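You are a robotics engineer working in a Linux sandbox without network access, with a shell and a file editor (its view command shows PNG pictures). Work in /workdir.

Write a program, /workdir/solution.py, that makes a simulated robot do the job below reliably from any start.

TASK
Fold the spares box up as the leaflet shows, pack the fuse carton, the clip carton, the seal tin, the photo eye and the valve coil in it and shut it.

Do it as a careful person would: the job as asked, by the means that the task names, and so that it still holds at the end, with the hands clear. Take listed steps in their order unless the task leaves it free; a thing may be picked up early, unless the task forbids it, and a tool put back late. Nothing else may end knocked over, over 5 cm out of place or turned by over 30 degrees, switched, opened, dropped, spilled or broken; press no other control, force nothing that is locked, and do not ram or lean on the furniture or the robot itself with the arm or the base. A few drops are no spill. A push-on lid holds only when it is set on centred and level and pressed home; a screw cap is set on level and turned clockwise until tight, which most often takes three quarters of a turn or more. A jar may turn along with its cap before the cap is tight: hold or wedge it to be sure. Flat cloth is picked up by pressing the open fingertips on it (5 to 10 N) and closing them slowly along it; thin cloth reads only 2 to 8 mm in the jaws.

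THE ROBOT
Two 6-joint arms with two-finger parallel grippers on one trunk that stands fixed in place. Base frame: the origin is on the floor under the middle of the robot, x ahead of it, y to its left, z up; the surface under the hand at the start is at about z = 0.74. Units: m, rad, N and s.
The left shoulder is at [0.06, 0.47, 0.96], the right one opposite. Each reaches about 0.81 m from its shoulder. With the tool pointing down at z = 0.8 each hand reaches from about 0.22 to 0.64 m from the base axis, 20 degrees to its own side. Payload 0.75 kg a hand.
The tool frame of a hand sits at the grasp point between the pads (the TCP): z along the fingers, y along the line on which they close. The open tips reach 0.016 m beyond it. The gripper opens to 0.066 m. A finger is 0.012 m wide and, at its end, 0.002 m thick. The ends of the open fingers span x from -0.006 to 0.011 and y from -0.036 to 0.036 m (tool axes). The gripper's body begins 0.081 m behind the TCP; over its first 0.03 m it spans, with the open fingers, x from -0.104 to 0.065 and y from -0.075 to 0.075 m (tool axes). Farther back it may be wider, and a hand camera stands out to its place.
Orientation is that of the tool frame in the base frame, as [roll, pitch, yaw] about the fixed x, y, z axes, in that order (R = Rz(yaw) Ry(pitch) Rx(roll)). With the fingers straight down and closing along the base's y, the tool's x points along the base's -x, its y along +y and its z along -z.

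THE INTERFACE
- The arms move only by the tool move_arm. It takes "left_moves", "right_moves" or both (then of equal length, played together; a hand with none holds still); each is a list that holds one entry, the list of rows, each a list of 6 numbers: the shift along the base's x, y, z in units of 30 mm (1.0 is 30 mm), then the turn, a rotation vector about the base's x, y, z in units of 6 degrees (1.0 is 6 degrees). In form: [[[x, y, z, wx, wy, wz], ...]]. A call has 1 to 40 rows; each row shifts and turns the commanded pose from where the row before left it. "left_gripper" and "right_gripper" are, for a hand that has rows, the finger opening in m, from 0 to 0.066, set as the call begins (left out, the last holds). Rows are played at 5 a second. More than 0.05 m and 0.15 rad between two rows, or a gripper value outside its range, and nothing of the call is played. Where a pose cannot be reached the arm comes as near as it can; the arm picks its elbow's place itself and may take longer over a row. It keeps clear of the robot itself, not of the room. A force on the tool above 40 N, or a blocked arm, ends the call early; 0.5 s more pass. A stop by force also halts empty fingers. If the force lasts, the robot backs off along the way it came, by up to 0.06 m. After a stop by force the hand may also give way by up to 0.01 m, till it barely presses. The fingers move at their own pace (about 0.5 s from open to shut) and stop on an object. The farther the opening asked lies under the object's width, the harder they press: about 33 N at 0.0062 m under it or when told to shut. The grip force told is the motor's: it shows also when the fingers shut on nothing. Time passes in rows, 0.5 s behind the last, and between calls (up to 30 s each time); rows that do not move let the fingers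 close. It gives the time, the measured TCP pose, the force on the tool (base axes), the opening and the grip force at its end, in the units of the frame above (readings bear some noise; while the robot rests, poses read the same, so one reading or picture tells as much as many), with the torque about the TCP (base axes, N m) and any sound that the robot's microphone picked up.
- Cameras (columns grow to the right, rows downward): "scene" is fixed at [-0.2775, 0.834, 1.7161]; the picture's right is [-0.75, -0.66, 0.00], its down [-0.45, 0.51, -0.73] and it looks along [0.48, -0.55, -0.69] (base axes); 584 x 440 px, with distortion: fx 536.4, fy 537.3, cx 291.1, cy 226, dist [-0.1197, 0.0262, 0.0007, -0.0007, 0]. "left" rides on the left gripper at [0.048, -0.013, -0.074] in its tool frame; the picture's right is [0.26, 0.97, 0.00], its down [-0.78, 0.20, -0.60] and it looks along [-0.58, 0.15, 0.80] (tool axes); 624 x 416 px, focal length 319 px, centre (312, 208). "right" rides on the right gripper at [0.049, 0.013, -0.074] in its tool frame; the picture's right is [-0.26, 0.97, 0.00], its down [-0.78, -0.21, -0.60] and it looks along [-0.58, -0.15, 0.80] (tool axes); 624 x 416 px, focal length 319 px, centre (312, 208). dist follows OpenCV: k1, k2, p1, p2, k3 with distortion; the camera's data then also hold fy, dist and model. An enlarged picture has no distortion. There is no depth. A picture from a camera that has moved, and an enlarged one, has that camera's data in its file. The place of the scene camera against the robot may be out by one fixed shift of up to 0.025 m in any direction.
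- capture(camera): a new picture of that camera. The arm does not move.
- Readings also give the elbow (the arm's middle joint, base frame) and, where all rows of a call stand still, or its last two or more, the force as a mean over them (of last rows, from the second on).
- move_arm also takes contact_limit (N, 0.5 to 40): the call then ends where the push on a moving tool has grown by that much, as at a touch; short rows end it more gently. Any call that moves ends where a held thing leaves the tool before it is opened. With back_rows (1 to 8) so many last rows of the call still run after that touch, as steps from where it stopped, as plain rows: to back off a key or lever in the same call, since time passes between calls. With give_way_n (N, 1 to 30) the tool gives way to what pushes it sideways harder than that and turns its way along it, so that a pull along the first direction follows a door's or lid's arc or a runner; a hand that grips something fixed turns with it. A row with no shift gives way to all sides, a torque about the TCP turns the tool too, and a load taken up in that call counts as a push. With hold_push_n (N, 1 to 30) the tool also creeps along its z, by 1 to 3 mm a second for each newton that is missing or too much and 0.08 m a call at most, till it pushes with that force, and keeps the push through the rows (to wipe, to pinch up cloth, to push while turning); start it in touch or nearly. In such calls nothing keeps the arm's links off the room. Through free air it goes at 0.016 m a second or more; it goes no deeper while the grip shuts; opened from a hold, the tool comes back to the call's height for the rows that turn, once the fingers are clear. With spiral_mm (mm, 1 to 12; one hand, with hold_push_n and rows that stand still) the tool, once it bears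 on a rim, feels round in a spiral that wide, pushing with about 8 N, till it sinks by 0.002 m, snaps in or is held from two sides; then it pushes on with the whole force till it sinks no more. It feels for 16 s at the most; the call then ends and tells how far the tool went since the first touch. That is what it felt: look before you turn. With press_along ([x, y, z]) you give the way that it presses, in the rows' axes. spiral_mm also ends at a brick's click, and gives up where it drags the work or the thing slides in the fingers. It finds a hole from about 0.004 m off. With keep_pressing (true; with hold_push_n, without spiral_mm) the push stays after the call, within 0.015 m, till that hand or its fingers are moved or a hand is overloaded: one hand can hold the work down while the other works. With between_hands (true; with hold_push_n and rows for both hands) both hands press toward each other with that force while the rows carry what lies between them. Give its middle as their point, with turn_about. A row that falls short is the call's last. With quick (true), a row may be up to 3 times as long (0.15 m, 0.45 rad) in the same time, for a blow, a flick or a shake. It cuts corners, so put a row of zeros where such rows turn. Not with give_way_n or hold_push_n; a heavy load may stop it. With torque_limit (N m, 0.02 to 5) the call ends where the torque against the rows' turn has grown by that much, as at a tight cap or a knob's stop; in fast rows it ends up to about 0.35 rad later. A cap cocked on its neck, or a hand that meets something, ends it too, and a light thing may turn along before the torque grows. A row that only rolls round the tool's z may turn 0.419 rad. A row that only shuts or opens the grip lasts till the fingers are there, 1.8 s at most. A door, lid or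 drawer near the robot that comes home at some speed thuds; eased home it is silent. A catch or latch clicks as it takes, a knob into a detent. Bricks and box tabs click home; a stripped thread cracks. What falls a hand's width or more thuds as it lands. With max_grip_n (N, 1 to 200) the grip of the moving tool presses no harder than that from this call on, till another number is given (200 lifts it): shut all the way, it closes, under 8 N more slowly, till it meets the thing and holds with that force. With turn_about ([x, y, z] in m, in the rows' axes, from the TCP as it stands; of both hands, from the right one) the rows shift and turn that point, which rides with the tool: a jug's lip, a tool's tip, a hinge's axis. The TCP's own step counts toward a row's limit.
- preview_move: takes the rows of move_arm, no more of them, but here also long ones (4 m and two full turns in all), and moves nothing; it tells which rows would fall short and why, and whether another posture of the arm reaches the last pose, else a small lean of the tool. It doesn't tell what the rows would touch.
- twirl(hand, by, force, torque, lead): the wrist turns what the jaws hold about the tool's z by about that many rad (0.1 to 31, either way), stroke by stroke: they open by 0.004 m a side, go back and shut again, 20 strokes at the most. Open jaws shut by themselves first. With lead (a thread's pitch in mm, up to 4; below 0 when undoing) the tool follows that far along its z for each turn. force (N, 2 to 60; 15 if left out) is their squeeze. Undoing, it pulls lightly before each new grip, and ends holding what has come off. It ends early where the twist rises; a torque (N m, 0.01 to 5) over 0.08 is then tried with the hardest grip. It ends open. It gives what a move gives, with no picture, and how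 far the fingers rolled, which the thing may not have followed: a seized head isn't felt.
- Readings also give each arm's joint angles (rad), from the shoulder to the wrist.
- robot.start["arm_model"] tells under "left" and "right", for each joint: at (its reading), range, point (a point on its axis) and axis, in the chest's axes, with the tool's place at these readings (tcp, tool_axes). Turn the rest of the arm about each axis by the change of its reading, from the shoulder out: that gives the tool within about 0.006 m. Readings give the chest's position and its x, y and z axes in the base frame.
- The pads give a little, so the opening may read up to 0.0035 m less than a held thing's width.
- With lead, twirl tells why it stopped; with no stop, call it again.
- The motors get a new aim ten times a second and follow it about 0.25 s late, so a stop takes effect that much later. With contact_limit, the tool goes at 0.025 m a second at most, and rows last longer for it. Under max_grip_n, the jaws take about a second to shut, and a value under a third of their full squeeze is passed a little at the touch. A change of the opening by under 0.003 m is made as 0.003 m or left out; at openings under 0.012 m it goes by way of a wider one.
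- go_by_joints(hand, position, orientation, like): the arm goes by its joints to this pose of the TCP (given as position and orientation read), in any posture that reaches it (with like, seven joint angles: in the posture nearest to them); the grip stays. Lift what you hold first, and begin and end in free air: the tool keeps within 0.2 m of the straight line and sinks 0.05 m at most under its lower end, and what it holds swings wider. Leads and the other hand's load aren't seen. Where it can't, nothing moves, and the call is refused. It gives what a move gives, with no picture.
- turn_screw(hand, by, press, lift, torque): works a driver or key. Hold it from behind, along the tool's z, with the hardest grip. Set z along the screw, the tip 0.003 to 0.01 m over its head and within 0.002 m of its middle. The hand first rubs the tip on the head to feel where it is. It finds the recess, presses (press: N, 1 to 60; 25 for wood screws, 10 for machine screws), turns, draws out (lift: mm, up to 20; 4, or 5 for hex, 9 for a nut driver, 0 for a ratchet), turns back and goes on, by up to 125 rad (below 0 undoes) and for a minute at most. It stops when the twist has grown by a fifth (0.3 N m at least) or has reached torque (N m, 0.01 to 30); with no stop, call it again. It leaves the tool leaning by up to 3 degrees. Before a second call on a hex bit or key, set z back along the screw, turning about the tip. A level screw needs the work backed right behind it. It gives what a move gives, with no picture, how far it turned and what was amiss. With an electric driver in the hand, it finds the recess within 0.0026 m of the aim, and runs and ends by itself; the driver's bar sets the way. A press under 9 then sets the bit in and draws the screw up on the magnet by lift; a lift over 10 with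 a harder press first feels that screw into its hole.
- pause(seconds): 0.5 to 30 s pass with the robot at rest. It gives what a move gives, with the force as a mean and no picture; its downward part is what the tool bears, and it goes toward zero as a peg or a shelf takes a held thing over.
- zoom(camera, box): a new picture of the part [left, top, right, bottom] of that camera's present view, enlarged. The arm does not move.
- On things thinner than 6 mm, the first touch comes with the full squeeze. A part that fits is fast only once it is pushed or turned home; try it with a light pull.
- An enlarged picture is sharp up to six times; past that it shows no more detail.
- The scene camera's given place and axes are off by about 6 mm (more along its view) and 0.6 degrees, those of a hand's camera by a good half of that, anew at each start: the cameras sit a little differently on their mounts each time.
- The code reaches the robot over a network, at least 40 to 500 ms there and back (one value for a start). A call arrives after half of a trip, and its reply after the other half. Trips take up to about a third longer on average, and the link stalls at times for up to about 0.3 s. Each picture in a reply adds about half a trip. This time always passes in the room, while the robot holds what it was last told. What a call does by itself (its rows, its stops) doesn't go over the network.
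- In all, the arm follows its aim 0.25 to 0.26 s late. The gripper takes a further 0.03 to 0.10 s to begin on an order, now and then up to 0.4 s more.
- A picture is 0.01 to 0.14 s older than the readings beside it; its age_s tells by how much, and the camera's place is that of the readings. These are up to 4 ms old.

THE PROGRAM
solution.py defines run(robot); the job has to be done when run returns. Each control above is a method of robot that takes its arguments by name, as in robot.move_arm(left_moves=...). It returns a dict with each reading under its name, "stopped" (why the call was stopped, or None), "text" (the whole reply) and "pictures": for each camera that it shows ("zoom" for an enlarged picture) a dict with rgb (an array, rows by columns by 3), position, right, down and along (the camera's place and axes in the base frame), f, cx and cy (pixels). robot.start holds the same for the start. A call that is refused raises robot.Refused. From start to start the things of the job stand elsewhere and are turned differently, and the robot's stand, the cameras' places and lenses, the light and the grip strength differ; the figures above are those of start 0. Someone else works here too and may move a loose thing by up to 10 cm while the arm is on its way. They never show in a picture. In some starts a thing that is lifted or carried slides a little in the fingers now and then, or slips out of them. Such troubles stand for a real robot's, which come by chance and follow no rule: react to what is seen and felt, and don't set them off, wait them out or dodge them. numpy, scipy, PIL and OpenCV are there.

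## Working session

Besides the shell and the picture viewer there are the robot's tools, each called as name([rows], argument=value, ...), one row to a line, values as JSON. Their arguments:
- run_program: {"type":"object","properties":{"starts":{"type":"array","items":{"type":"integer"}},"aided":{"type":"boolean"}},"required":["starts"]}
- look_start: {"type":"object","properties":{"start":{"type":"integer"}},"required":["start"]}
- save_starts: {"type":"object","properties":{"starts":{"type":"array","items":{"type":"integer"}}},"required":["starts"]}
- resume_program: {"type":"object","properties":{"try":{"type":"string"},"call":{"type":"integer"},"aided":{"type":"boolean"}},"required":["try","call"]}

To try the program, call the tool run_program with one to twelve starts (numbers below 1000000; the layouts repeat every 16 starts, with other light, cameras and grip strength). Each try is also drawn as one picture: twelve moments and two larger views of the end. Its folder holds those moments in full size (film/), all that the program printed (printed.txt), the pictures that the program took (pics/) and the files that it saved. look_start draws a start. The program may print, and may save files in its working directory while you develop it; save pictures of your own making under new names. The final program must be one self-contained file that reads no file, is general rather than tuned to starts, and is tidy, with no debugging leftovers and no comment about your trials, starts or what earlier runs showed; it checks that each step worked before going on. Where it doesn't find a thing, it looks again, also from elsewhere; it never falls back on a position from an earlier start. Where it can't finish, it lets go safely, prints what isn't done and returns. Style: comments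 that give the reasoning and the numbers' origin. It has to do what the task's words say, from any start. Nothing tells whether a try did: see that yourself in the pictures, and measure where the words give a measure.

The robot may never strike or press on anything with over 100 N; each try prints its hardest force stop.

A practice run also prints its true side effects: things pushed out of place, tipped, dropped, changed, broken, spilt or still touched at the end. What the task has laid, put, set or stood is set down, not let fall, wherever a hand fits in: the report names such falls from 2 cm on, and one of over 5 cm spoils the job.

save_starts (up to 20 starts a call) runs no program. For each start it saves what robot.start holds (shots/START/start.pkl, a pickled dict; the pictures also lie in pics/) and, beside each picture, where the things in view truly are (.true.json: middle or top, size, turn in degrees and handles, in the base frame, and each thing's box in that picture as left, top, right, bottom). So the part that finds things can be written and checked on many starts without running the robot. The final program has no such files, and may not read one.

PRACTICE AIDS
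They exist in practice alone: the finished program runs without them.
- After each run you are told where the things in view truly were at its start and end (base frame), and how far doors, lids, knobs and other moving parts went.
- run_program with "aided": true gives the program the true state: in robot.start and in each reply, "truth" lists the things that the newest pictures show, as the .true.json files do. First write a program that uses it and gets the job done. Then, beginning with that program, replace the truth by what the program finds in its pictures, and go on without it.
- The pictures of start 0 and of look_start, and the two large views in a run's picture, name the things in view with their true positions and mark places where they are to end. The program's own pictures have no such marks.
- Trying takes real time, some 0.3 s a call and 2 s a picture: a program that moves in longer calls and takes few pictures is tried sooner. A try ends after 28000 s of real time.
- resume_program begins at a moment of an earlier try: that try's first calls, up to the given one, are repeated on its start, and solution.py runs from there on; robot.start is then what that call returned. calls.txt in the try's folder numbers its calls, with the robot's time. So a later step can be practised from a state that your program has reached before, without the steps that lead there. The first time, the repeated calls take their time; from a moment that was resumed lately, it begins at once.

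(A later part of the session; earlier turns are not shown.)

```bash
cd /workdir; ls; wc -l src/*
```

```text
__pycache__
build.py
dev
kit.py
lib
pics
runs
shots
solution.py
src
start0
  130 src/a_geometry.py
   51 src/b_hand.py
  315 src/c_arm.py
  126 src/d_box.py
  361 src/e_sight.py
  339 src/f_bench.py
  374 src/g_fold.py
  231 src/h_pack.py
  123 src/i_lid.py
   30 src/j_run.py
 2080 total
```

```bash
cd /workdir; cat src/i_lid.py; cat src/j_run.py
```

```text
# ---------------------------------------------------------------------------------- shutting
# The lid's crease stays sprung, and so does the flap's. Once the flap is behind the front
# wall the two springs hold each other. Until then one hand has to pin the box against the
# lid's spring, and then the two hands take the box between them.


def wing_grip_pose(box, back, lid, off=0):
    """On both faces of the near wing, which is the only handle on the flat lid."""
    outward = ray(np.interp(back + lid, (0, 60), (70, 115)))
    return grip_pose(box, on_lid(back, lid, 85, 22) + off * outward - (WING_X - 2) * X, -outward, Y)


def lid_pose(box, back, lid, r, tilt, width=0, off=0):
    """A fingertip behind the lid, r from its hinge; the hand is tilted back."""
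    tip = on_lid(back, lid, 154.6, -2.5) - (154.6 - r) * ray(max(back + lid, 117 - tilt))
    return finger_pose(box, tip + off * Y, -ray(90 - tilt), ray(-tilt), width, -X)


def back_corner_pose(box, lid, play):
    """One fingertip on the lid and the other behind the back wall. Also gives the opening."""
    tip = on_lid(90, lid, 50, -2.5)
    y = END_Y + CARD / 2 + play - tip[1]
    z = min(tip[2] - 38, np.sqrt(65 ** 2 - y ** 2), 1.15 * y)
    return lid_pose(box, 90, lid, 50, np.degrees(np.arctan2(z, y)), np.hypot(y, z)), np.hypot(y, z)


def front_corner_pose(box, lid, slope, width):
    """One fingertip on the lid and the other, sloping down from it, before the flap."""
    closing = 90 + lid + slope
    return finger_pose(box, on_lid(90, lid, 125, -2.5), ray(closing + 90), ray(closing), width, -X)


def wall_top_pose(box):
    """Shut fingertips on the front wall, with the hand lying back out of the lid's way."""
    return grip_pose(box, vec(0, -77, 56) + 5 * ray(45), vec(0, 1, -1), vec(0, 1, 1))


def lift_lid(bench, arm):
    """Crease the back wall far enough for a finger to get under the lid."""
    box = bench.box
    back, lid = box.angles['back wall'], box.angles['lid']
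    take_card(bench, arm, wing(NEAR), wing_grip_pose(box, back, lid, 38), wing_grip_pose(box, back, lid))
    arm.touch = TIP
    states = [(angle, min(angle / 3, 8)) for angle in np.linspace(back, 58, 16)]
    bench.play({arm: arm.follow([wing_grip_pose(box, *state) for state in states])},
               push={arm: [box.along(3 * ray(angle + 40)) for angle, _ in states]})
    bench.pause(HOLD)
    bench.play({arm: arm.follow([wing_grip_pose(box, *state) for state in np.linspace((58, 8), (22, 6), 8)])})
    bench.play({arm: [arm.aim] + arm.line(wing_grip_pose(box, 22, 6, 48))}, {arm: 30}, max_grip_n=200)


def lower_lid(bench, arm):
    """Push the back wall up, and the lid over until its flap hangs before the front wall."""
    box = bench.box
    back, lid = box.angles['back wall'], box.angles['lid']
    bench.travel(arm, lid_pose(box, back, lid, 122, 38, off=22), 0)
    backs = np.linspace(back, 90, 16)
    lids = np.maximum(lid, np.interp(backs, (back, back + 15, 90), (lid, 12, 26)))
    bench.play({arm: arm.follow([lid_pose(box, b, l, 123, 38) for b, l in zip(backs, lids)])})
    bench.pause(4)
    bench.play({arm: arm.follow([lid_pose(box, 90, *state) for state in np.linspace((26, 123, 38), (45, 60, 42), 10)])})
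    for angle, play in ((48, 8), (57, 4), (66, 2)):
        T, width = back_corner_pose(box, angle, play)
        bench.go(arm, T, 6, width)
    bench.settle(arm, 1)


def tuck_flap(bench, front, back):
    """The front hand bends the flap in past square and brings it down behind the front wall."""
    box = bench.box
    bench.pins.clear()
    bench.play({front: [front.aim] * 2 + front.line(backed(lifted(front.aimed(), 3), 70), 10)})
    bench.go(front, backed(front_corner_pose(box, 66, 40, 64), 50), width=64)
    bench.go(front, front_corner_pose(box, 66, 40, 64), 8)
    for lid, slope, width in ((68, 46, 48), (68, 52, 35), (73, 52, 35), (79, 52, 35), (81, 20, 60), (86, 20, 60), (91, 20, 60)):
        T, opening = back_corner_pose(box, lid - 2, 1)
        bench.play({front: front.line(front_corner_pose(box, lid, slope, width), 5), back: back.line(T, 5)},
                   {front: width, back: opening})
    bench.pause(HOLD)
    for arm in (back, front):
        bench.play({arm: [arm.aim] + arm.line(backed(arm.aimed(), 60), 8)}, {arm: OPEN})


def see_lid(bench):
    """From low behind, where a lid that stands ajar shows against the table."""
    bench.see(BACK, 0, {'back wall': 90, 'lid': 90}, slants=(50, 42, 35))


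def is_shut(box):
    back, lid = box.angles['back wall'], box.angles['lid']
    return back > 83 and back + lid > 175


def shut_lid(bench):
    front, back = bench.arm_at(FRONT), bench.arm_at(BACK)

    def step(_):
        if front not in bench.pins:
            bench.withdraw(back)
            bench.press(front, wall_top_pose(bench.box), 16)
            bench.pins[front] = 'lid'
        angles = bench.box.angles
        if on_lid(angles['back wall'], angles['lid'], FLAP_Y - LID_Y)[2] < 42:
            lift_lid(bench, back)
            bench.see(BACK, 170, {'back wall': 18, 'lid': 8})
            return
        lower_lid(bench, back)
        tuck_flap(bench, front, back)
        bench.box = bench.box.changed({'back wall': 90, 'lid': 90, 'flap': 90})
        bench.withdraw(front, back)
        see_lid(bench)

    bench.until(lambda: is_shut(bench.box), step, 6, bench.recheck(BACK, 100, 'back wall', 'lid'))


def press_home(bench):
    """On the seam between lid and wall top, which brings both down level."""
    arm = bench.arm_at(FRONT)
    bench.press(arm, pressing_pose(arm, bench.box.point((0, -75, 56)), 10), 22)
    bench.pause(3)
    bench.withdraw(arm)
    see_lid(bench)
    shut_lid(bench)
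# ----------------------------------------------------------------------------------- the job

STEPS = [('find the blank', Bench.calibrate),
         ('clear the work area', clear_work_area),
         *[(f'fold up the {side(u)}', fold_side, u) for u in (FAR, NEAR)],
         *[(f'turn in the {ear(u, v)}', fold_ear, u, v) for v in (BACK, FRONT) for u in (NEAR, FAR)],
         ('raise and lock the front wall', fold_front),
         *[(f'crease the {wing(u)}', fold_wing, u) for u in (NEAR, FAR)],
         ('crease the flap', fold_flap),
         ('set the box square', place_box),
         *[(f'pack the {part.name}', pack, part) for part in PARTS],
         ('shut the lid', shut_lid),
         ('press it home', press_home)]


def run(robot):
    bench = Bench(robot)
    for k, (what, step, *arguments) in enumerate(STEPS):
        try:
            step(bench, *arguments)
        except (Trouble, robot.Refused) as trouble:
            print(f'Could not {what}: {trouble}.')
            print('Not done:', '; '.join(what for what, *_ in STEPS[k:]))
            break
    try:
        bench.let_go()
        for arm in bench.arms:
            bench.park(arm)
    except (Trouble, robot.Refused) as trouble:
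        print(f'The hands are not clear: {trouble}.')
```

```bash
cd /workdir; cat src/a_geometry.py src/b_hand.py src/c_arm.py
```

```text
"""Fold the spares box as its leaflet shows, pack the five parts and shut it.

Lengths are in millimetres and forces in newtons. Angles are in degrees, but for joint
angles, rotation vectors and yaws, which are in radians. The work frame is the robot's base
frame lifted to the table top. Poses are 4 x 4 matrices.

The plan follows from how the card and the arms behave:
- A crease keeps only about 0.6 of the angle at which it was held for some seconds. So every
  panel is folded well past square and held there, and then stands by itself.
- The box weighs next to nothing, so one hand pins it while the other folds.
- The arms are read some degrees wrong and their joints stick. The flat blank is a target of
  known size, so the hand cameras first use it to calibrate both arms.
- After every step a hand camera measures the box, and a step that fell short is done again.
"""
from collections import namedtuple
from itertools import count, islice, product

import cv2
import numpy as np
from scipy.ndimage import map_coordinates
from scipy.optimize import least_squares

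TABLE_HEIGHT = 740.0
X, Y, UP = np.eye(3)


class Trouble(Exception):
    """A step could not be carried out as planned."""


# --------------------------------------------------------------------------------- geometry

def vec(*values):
    return np.array(values, float)


def sind(angle):
    return np.sin(np.radians(angle))


def cosd(angle):
    return np.cos(np.radians(angle))


def length(v):
    return np.linalg.norm(v, axis=-1)


def unit(v):
    return np.asarray(v, float) / length(v)[..., None]


def cross(a, b):
    return vec(a[1] * b[2] - a[2] * b[1], a[2] * b[0] - a[0] * b[2], a[0] * b[1] - a[1] * b[0])


def wrapped(angle):
    return (angle + np.pi) % (2 * np.pi) - np.pi


def angle_about(axis, a, b):
    """The turn about the axis that brings a in line with b."""
    return np.arctan2(axis @ cross(a, b), a @ b - (a @ axis) * (b @ axis))


def rotation(v):
    return cv2.Rodrigues(np.asarray(v, float))[0]


def rotation_vector(R):
    return cv2.Rodrigues(np.ascontiguousarray(R))[0].ravel()


def pose(R=np.eye(3), p=0):
    T = np.eye(4)
    T[:3, :3], T[:3, 3] = R, p
    return T


def turn_about(point, v):
    R = rotation(v)
    return pose(R, point - R @ point)


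def inverse(T):
    return pose(T[:3, :3].T, -T[:3, :3].T @ T[:3, 3])


def apply(T, points):
    return np.asarray(points) @ T[:3, :3].T + T[:3, 3]


def nudge(v):
    """The pose for a shift and a rotation vector; twist() is its inverse."""
    return pose(rotation(v[3:]), v[:3])


def twist(T):
    return np.r_[T[:3, 3], rotation_vector(T[:3, :3])]


def difference(A, B):
    """Shift and rotation vector that lead from A to B, in the work frame's axes."""
    return np.r_[B[:3, 3] - A[:3, 3], rotation_vector(B[:3, :3] @ A[:3, :3].T)]


def shifted(T, shift):
    return pose(T[:3, :3], T[:3, 3] + shift)


def lifted(T, height):
    return shifted(T, height * UP)


def backed(T, distance):
    return shifted(T, -distance * T[:3, 2])


def on_table(x, y, yaw):
    return pose(rotation(yaw * UP), (x, y, 0))


def ray(angle):
    """A direction in the y-z plane, turned from y toward z."""
    return vec(0, cosd(angle), sind(angle))


def jacobian(f, x, steps):
    base = f(x)
    return np.stack([(f(x + d) - base) / d.sum() for d in np.diag(steps)], axis=-1)
# ------------------------------------------------------------------------------ hand's shape
# In tool axes, from the data sheet's outline and from what the hand cameras show of the hands.

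OPEN = 66.0
TIP = vec(3, 0, 16)  # middle of the fingers' end, which is 10 mm broad
BODY = [((-30, -75, -111), (30, 75, -76)),  # finger rail
        ((30, -32, -105), (65, 32, -66)),  # camera
        ((-110, -28, -140), (-30, 28, -90)),  # bracket opposite the camera
        ((-35, -38, -225), (35, 38, -100))]  # motor
BODY_POINTS = np.array([p for low, high in BODY for p in product(*np.linspace(low, high, 4).T)])
WRIST = vec(0, 0, -200)


def finger_bounds(back):
    """A finger's section so far behind its end: x from, x to, pad, outer face."""
    return (np.maximum(-28, -2 - 0.42 * back), np.minimum(28, 8 + 0.33 * back),
            0.105 * back, np.minimum(26, 1.5 + 0.51 * back))


def hand_points(T, width):
    back = np.linspace(0, 91, 8)
    x0, x1, pad, outer = finger_bounds(back)
    fingers = [np.c_[x, side * (width / 2 + y), TIP[2] - back]
               for x in (x0, x1) for y in (pad, outer) for side in (1, -1)]
    return apply(T, np.vstack([BODY_POINTS, *fingers]))


def clearance(T, width, points):
    """How far the points stay from a hand at T (below zero: inside it)."""
    p = apply(inverse(T), points)
    x, y, back = p[:, 0], abs(p[:, 1]) - width / 2, TIP[2] - p[:, 2]
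    x0, x1, pad, outer = finger_bounds(np.maximum(back, 0))
    gaps = [0.9 * np.max([x0 - x, x - x1, pad - y, y - outer, -back, back - 94], axis=0)]
    gaps += [np.maximum(low - p, p - high).max(axis=1) for low, high in BODY]
    return np.min(gaps, initial=99)


def tool_axes(z, camera):
    """Tool axes with the fingers along z and the camera on the given side."""
    z = unit(z)
    x = unit(camera - (camera @ z) * z)
    return np.stack([x, cross(z, x), z], axis=1)


def low_corner(R):
    """The part of the fingers' end that meets a level surface first."""
    return TIP + 5 * np.clip(-8 * R[2, 0], -1, 1) * X


def tip_at(point, R):
    return pose(R, point - R @ low_corner(R))
# -------------------------------------------------------------------------------------- arms

JOINTS = [0, 1, 3, 4, 5, 6]  # the third of the seven readings belongs to no joint
# Each joint rests this far (rad) short of its command, held by friction, and gives way to a
# load like a spring (N mm / rad). Both as measured on these arms, from shoulder to wrist.
SLACK = vec(0.0028, 0.0125, 0.0075, 0.004, 0.0055, 0.003)
STIFFNESS = 1000 * vec(62, 285, 240, 90, 125, 10)
SAG = 10.0  # an arm's weight bends it as this force at its wrist would
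PLATFORM = vec(180, 110)  # the robot keeps its hands off its platform, which ends at this x and z
REACH = 585.0  # shoulder to wrist; at 606 mm the elbow is straight and steers no more


class Arm:
    """One arm: its kinematics, its calibration and the state of its commands."""

    def __init__(self, start, name):
        self.name = name
        self.side = 1 if name == 'left' else -1
        model = start['arm_model'][name]
        chest = (1000 * start['chest position'][2] - TABLE_HEIGHT) * UP
        self.home = np.array(model['at'])[JOINTS]
        self.limits = np.array(model['range'])[JOINTS]
        self.points = 1000 * np.array(model['point'])[JOINTS] + chest
        self.axes = unit(np.array(model['axis'])[JOINTS])
        x, _, z = np.array(model['tool_axes'])
        self.home_tool = pose(tool_axes(z, x), 1000 * np.array(model['tcp']) + chest)
        self.shoulder = self.points[1]
        self.read(start)

        tcp = 1000 * np.array(start[name + '_position']) - TABLE_HEIGHT * UP
        roll, pitch, yaw = start[name + '_orientation']
        axes = rotation(yaw * UP) @ rotation(pitch * Y) @ rotation(roll * X)
        lens = start['pictures'][name]
        camera = pose(tool_axes(lens['along'], np.array(lens['right'])),
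                      1000 * np.array(lens['position']) - TABLE_HEIGHT * UP)
        self.mount = inverse(pose(axes, tcp)) @ camera
        self.calibrate(np.zeros(18))

        self.aim = self.q  # the readings that the last move was to end at
        self.sent = self.q + self.sag(self.q)  # the joints' present order
        self.command = self.chain(self.sent)[-1]  # the same as a pose, which the next row starts from
        self.way = np.zeros(6)  # the way each joint went last
        self.push = np.zeros(3)  # the force that the hand is to exert
        self.touch = TIP  # where on the tool that force acts
        self.load = np.zeros(6)  # the part of the joints' order that makes it

    def read(self, reply):
        self.q = np.array(reply[self.name + '_joint angles'])[JOINTS]
        self.width = 1000 * reply[self.name + '_gripper_width']
        self.force = np.array(reply[self.name + '_force'])
        self.grip = reply[self.name + '_grip_force']

    def calibrate(self, errors):
        """Errors: six joint offsets, then the twists of the arm's stand and of its camera."""
        self.errors = errors
        self.stand = shifted(turn_about(self.shoulder, errors[9:12]), errors[6:9])
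        self.eye = self.mount @ nudge(errors[12:])

    def chain(self, q):
        """What the joints do to each link, and last the tool's pose as the robot reckons it."""
        links = [np.eye(4)]
        for point, axis, turn in zip(self.points, self.axes, q - self.home):
            links.append(links[-1] @ turn_about(point, axis * turn))
        return links[:6] + [links[6] @ self.home_tool]

    def tool(self, q=None):
        return self.stand @ self.chain((self.q if q is None else q) + self.errors[:6])[-1]

    def aimed(self):
        return self.tool(self.aim)

    def camera(self, q=None):
        return self.tool(q) @ self.eye

    def levers(self, q, point):
        """How a point of the tool moves with each joint."""
        *links, tool = self.chain(q)
        point = apply(tool, point)
        return np.array([cross(link[:3, :3] @ axis, point - apply(link, on_axis))
                         for link, axis, on_axis in zip(links, self.axes, self.points)])

    def give(self, q, point, force):
        """How far past q the joints are ordered to exert that force at a point of the tool."""
        return self.levers(q, point) @ force / STIFFNESS

    def sag(self, q):
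        return self.give(q, WRIST, SAG * UP)

    def span(self, T):
        """Distance from shoulder to wrist."""
        return length(apply(T, WRIST) - apply(self.stand, self.shoulder))

    def solve(self, T):
        """Joint readings for the pose, with the elbow up and the wrist bent down; or None."""
        move = inverse(self.stand) @ T @ inverse(self.home_tool)
        a, (_, shoulder, elbow, _, wrist, _) = self.axes, self.points
        goal = apply(move, wrist) - shoulder
        upper, fore = elbow - shoulder, wrist - elbow
        cosine = (goal @ goal - upper @ upper - fore @ fore) / (2 * length(upper) * length(fore))
        if abs(cosine) > 0.999:
            return None
        q = np.zeros(6)
        q[0] = angle_about(a[0], upper + fore, goal)
        bent = angle_about(a[2], upper, fore)
        q[2] = np.sign(bent) * np.arccos(cosine) - bent
        R = rotation(a[0] * q[0])
        q[1] = angle_about(a[1], upper + rotation(a[2] * q[2]) @ fore, R.T @ goal)
        # The last three axes meet in the wrist and make up the rest of the turn.
        rest = (R @ rotation(a[1] * q[1]) @ rotation(a[2] * q[2])).T @ move[:3, :3]
        bent = angle_about(a[4], a[3], a[5])
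        q[4] = np.sign(bent) * np.arccos(np.clip(a[3] @ rest @ a[5], -1, 1)) - bent
        R = rotation(a[4] * q[4])
        q[3] = angle_about(a[3], R @ a[5], rest @ a[5])
        q[5] = angle_about(a[5], a[4], (rotation(a[3] * q[3]) @ R).T @ rest @ a[4])
        q = wrapped(q + self.home - self.errors[:6])
        return q if (q > self.limits[:, 0]).all() and (q < self.limits[:, 1]).all() else None

    def ease(self, T, press=0):
        """The smallest margin of a pose, in millimetres or degrees; it should be above zero.

        A wrist that is nearly straight or far rolled may flip over between two rows. To press,
        the hand is ordered down and toward the robot, and even that order must clear the platform.
        """
        q = self.solve(T)
        if q is None:
            return -99
        roll, bend, spin = np.degrees(abs(q[3:]))
        ordered = hand_points(self.chain(q + self.give(q, TIP, -press * UP))[-1], OPEN)
        room = (ordered[:, ::2] - PLATFORM).max(axis=1).min()
        return min(REACH - self.span(T), bend - 14, (85 - roll) / 2, (165 - spin) / 2, room)

    def follow(self, poses):
        path = [self.solve(T) for T in poses]
        if any(q is None for q in path):
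            raise Trouble(f'the {self.name} arm cannot reach that far')
        if len(path) > 1 and abs(np.diff(path, axis=0)).max() > np.pi:
            raise Trouble(f'the {self.name} wrist cannot turn that far')
        return path

    def line(self, T, pace=15, start=None):
        """A straight path to T, with at most pace mm and 0.1 rad to a row."""
        A = self.aimed() if start is None else start
        d = difference(A, T)
        rows = int(max(length(d[:3]) / pace, length(d[3:]) / 0.1)) + 1
        return self.follow([pose(rotation(t * d[3:]) @ A[:3, :3], A[:3, 3] + t * d[:3])
                            for t in np.arange(1, rows + 1) / rows])

    def carry(self, q, point):
        """The first three joints alone bring the TCP to the point, so the wrist cannot flip."""
        q = q.copy()
        for _ in range(6):
            J = self.levers(q, np.zeros(3))[:3]
            q[:3] += np.linalg.solve(J @ J.T + 100 * np.eye(3), J @ (point - self.tool(q)[:3, 3]))
        return q

    def glide(self, start, end):
        """Through free air: the TCP on a straight line, the wrist's joints evenly."""
        a, b = self.tool(start)[:3, 3], self.tool(end)[:3, 3]
        rows = int(max(abs(end - start).max() / 0.14, length(b - a) / 40)) + 1
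        return [self.carry(start + t * (end - start), a + t * (b - a)) for t in np.arange(1, rows + 1) / rows]

    def commands(self, path, forces, take_up):
        """Tool poses to order so that the joints really pass the path and push as asked.

        Every joint that is to move is ordered past its goal by its slack. With take_up an
        extra first row only takes up that slack, so that all joints set off together.
        """
        free = self.sent - self.load
        at = self.aim if self.load.any() else self.q
        orders = []
        for k, q in enumerate(path):
            moves = abs(q - at) > 0.0011  # one step of the readings
            self.way = np.where(moves, np.sign(q - at), self.way)
            lead = self.sag(q) + self.way * SLACK
            if take_up and k == 0:
                orders.append(np.where(moves, at + lead, free) + self.load)
            at, free = np.where(moves, q, at), np.where(moves, q + lead, free)
            self.push = forces[min(k, len(forces) - 1)]
            self.load = self.give(q, self.touch, self.push)
            orders.append(free + self.load)
        self.sent, self.aim = orders[-1], path[-1]
        return [self.chain(q)[-1] for q in orders]

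    def infer_order(self, before):
        """Rows are only steps, and the robot may cut them short, so their sum drifts.

        A joint that has moved sits at the edge of its slack, and any other lies within it.
        """
        lag = self.sent - self.q - self.sag(self.q)
        miss = lag - self.way * SLACK
        doubt = np.clip(0.3 * miss, -SLACK, SLACK)  # friction is not the same twice
        moved = (self.q - before) * self.way > 0.001
        self.sent = self.sent - np.where(moved, miss - doubt, lag - np.clip(lag, -SLACK, SLACK))
        self.command = self.chain(self.sent)[-1]

    def spring(self, shift):
        """The force that it takes to bend the arm by that shift of its fingertips."""
        levers = self.levers(self.q, TIP)
        return np.linalg.solve(levers.T @ (levers / STIFFNESS[:, None]), shift)

    def trim_press(self):
        """Have the next row make up for a press that is clearly off; friction blurs it by 8 N."""
        excess = self.force[2] + self.push[2]
        if self.push[2] < 0 and not -8 < excess < 12:
            self.command = self.chain(self.sent - self.give(self.q, TIP, (excess - 3 * np.sign(excess)) * UP))[-1]
            return True
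        return False

    def forget_command(self):
        self.aim = self.sent = self.q
        self.way, self.load, self.push = np.zeros(6), np.zeros(6), np.zeros(3)


class Rig:
    """Both arms, and every call to the robot."""

    def __init__(self, robot):
        self.robot = robot
        self.left, self.right = self.arms = [Arm(robot.start, n) for n in ('left', 'right')]
        self.clicks = 0

    def note(self, reply):
        for arm in self.arms:
            arm.read(reply)
        self.clicks += str(reply.get('heard', '')).count('click')
        return reply

    def send(self, poses, grip, options):
        """Order the poses, cut into rows under the limits of 50 mm and 0.15 rad.

        Returns why the robot stopped, or None.
        """
        rows = {arm: [] for arm in poses}
        for goals in zip(*poses.values()):
            steps = [difference(arm.command, T) for arm, T in zip(poses, goals)]
            parts = int(max(max(length(d[:3]) / 48, length(d[3:]) / 0.145) for d in steps)) + 1
            for arm, T, d in zip(poses, goals, steps):
                rows[arm] += [(np.r_[d[:3] / 30, np.degrees(d[3:]) / 6] / parts).tolist()] * parts
                arm.command = T
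        widths = {arm.name + '_gripper': float(np.clip(w / 1000, 0, 0.066)) for arm, w in grip.items()}
        for k in range(0, max(map(len, rows.values())), 40):
            moves = {arm.name + '_moves': [rows[arm][k:k + 40]] for arm in rows}
            clenched = [arm for arm in self.arms if arm.width < 0.7 and arm.grip > 13 and not grip.get(arm)]
            stopped = self.note(self.robot.move_arm(**moves, **widths, **options))['stopped']
            # A force stop just after the last row is not told, but it also slackens empty fingers.
            if not stopped and any(arm.grip < 2 for arm in clenched):
                stopped = 'by force'
            if stopped:
                # After a stop the robot takes the measured poses of both arms as their orders.
                for arm in self.arms:
                    arm.command = arm.chain(arm.q)[-1]
                return stopped
        return None

    def order(self, poses, grip, options):
        """The same, but after a stop a hand that was pinning the box is made to press again."""
        idle = {arm: [arm.command] * 2 for arm in self.arms if arm not in poses}
        stopped = self.send(poses, grip, options)
        if stopped:
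            shut = {arm: 0 for arm in idle if arm.width < 0.7}
            again = idle and self.send(idle, shut, {})
            if not again and any(arm.trim_press() for arm in idle):
                again = self.send(idle, {}, {})
            for arm in self.arms if again else poses:
                arm.forget_command()
        return stopped

    def play(self, paths, grip=None, push=None, take_up=True, learn=True, **options):
        """Move arms along joint paths, one entry to a row.

        grip: openings to set. push: a force for the hand to exert, or one for each row.
        A stop by force is Trouble, unless the hands were told to push.
        """
        rows = max(map(len, paths.values()))
        paths = {arm: list(path) + [path[-1]] * (rows - len(path)) for arm, path in paths.items()}
        before = {arm: arm.q for arm in paths}
        orders = {arm: arm.commands(path, np.atleast_2d((push or {}).get(arm, np.zeros(3))), take_up)
                  for arm, path in paths.items()}
        stopped = self.order(orders, grip or {}, options)
        if not stopped:
            for arm in paths:
                if learn and not arm.load.any():
                    arm.infer_order(before[arm])
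        elif 'left the tool' in stopped:  # card that slides out of the fingers is no obstacle
            k = np.argmin(sum(abs(np.array(path) - arm.q).sum(axis=1) for arm, path in paths.items()))
            self.play({arm: path[k:] for arm, path in paths.items()}, grip, None, False, learn, **options)
        elif not push:
            raise Trouble('a hand met something')

    def go(self, arm, T, pace=15, width=None, within=None, **options):
        self.play({arm: arm.line(T, pace)}, None if width is None else {arm: width}, **options)
        if within:
            self.settle(arm, within)

    def settle(self, arm, within, tries=3):
        for _ in range(tries):
            if length(difference(arm.tool(), arm.aimed())[:3]) > within:
                self.play({arm: [arm.aim]}, take_up=False)

    def relax(self, arm):
        """Stop pushing: the arm is ordered to where it is."""
        arm.forget_command()
        arm.sent = arm.q + arm.sag(arm.q)
        self.order({arm: [arm.chain(arm.sent)[-1]]}, {}, {})

    def squeeze(self, arm, width, force):
        """A row that moves nothing else lasts until the fingers are there."""
        self.order({arm: [arm.command]}, {arm: width}, {'max_grip_n': force})

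    def pause(self, seconds):
        self.note(self.robot.pause(seconds=seconds))

    def photograph(self, arm):
        self.pause(0.5)  # the arm follows late, and a picture is older than its readings
        return self.robot.capture(camera=arm.name)['pictures'][arm.name]
```

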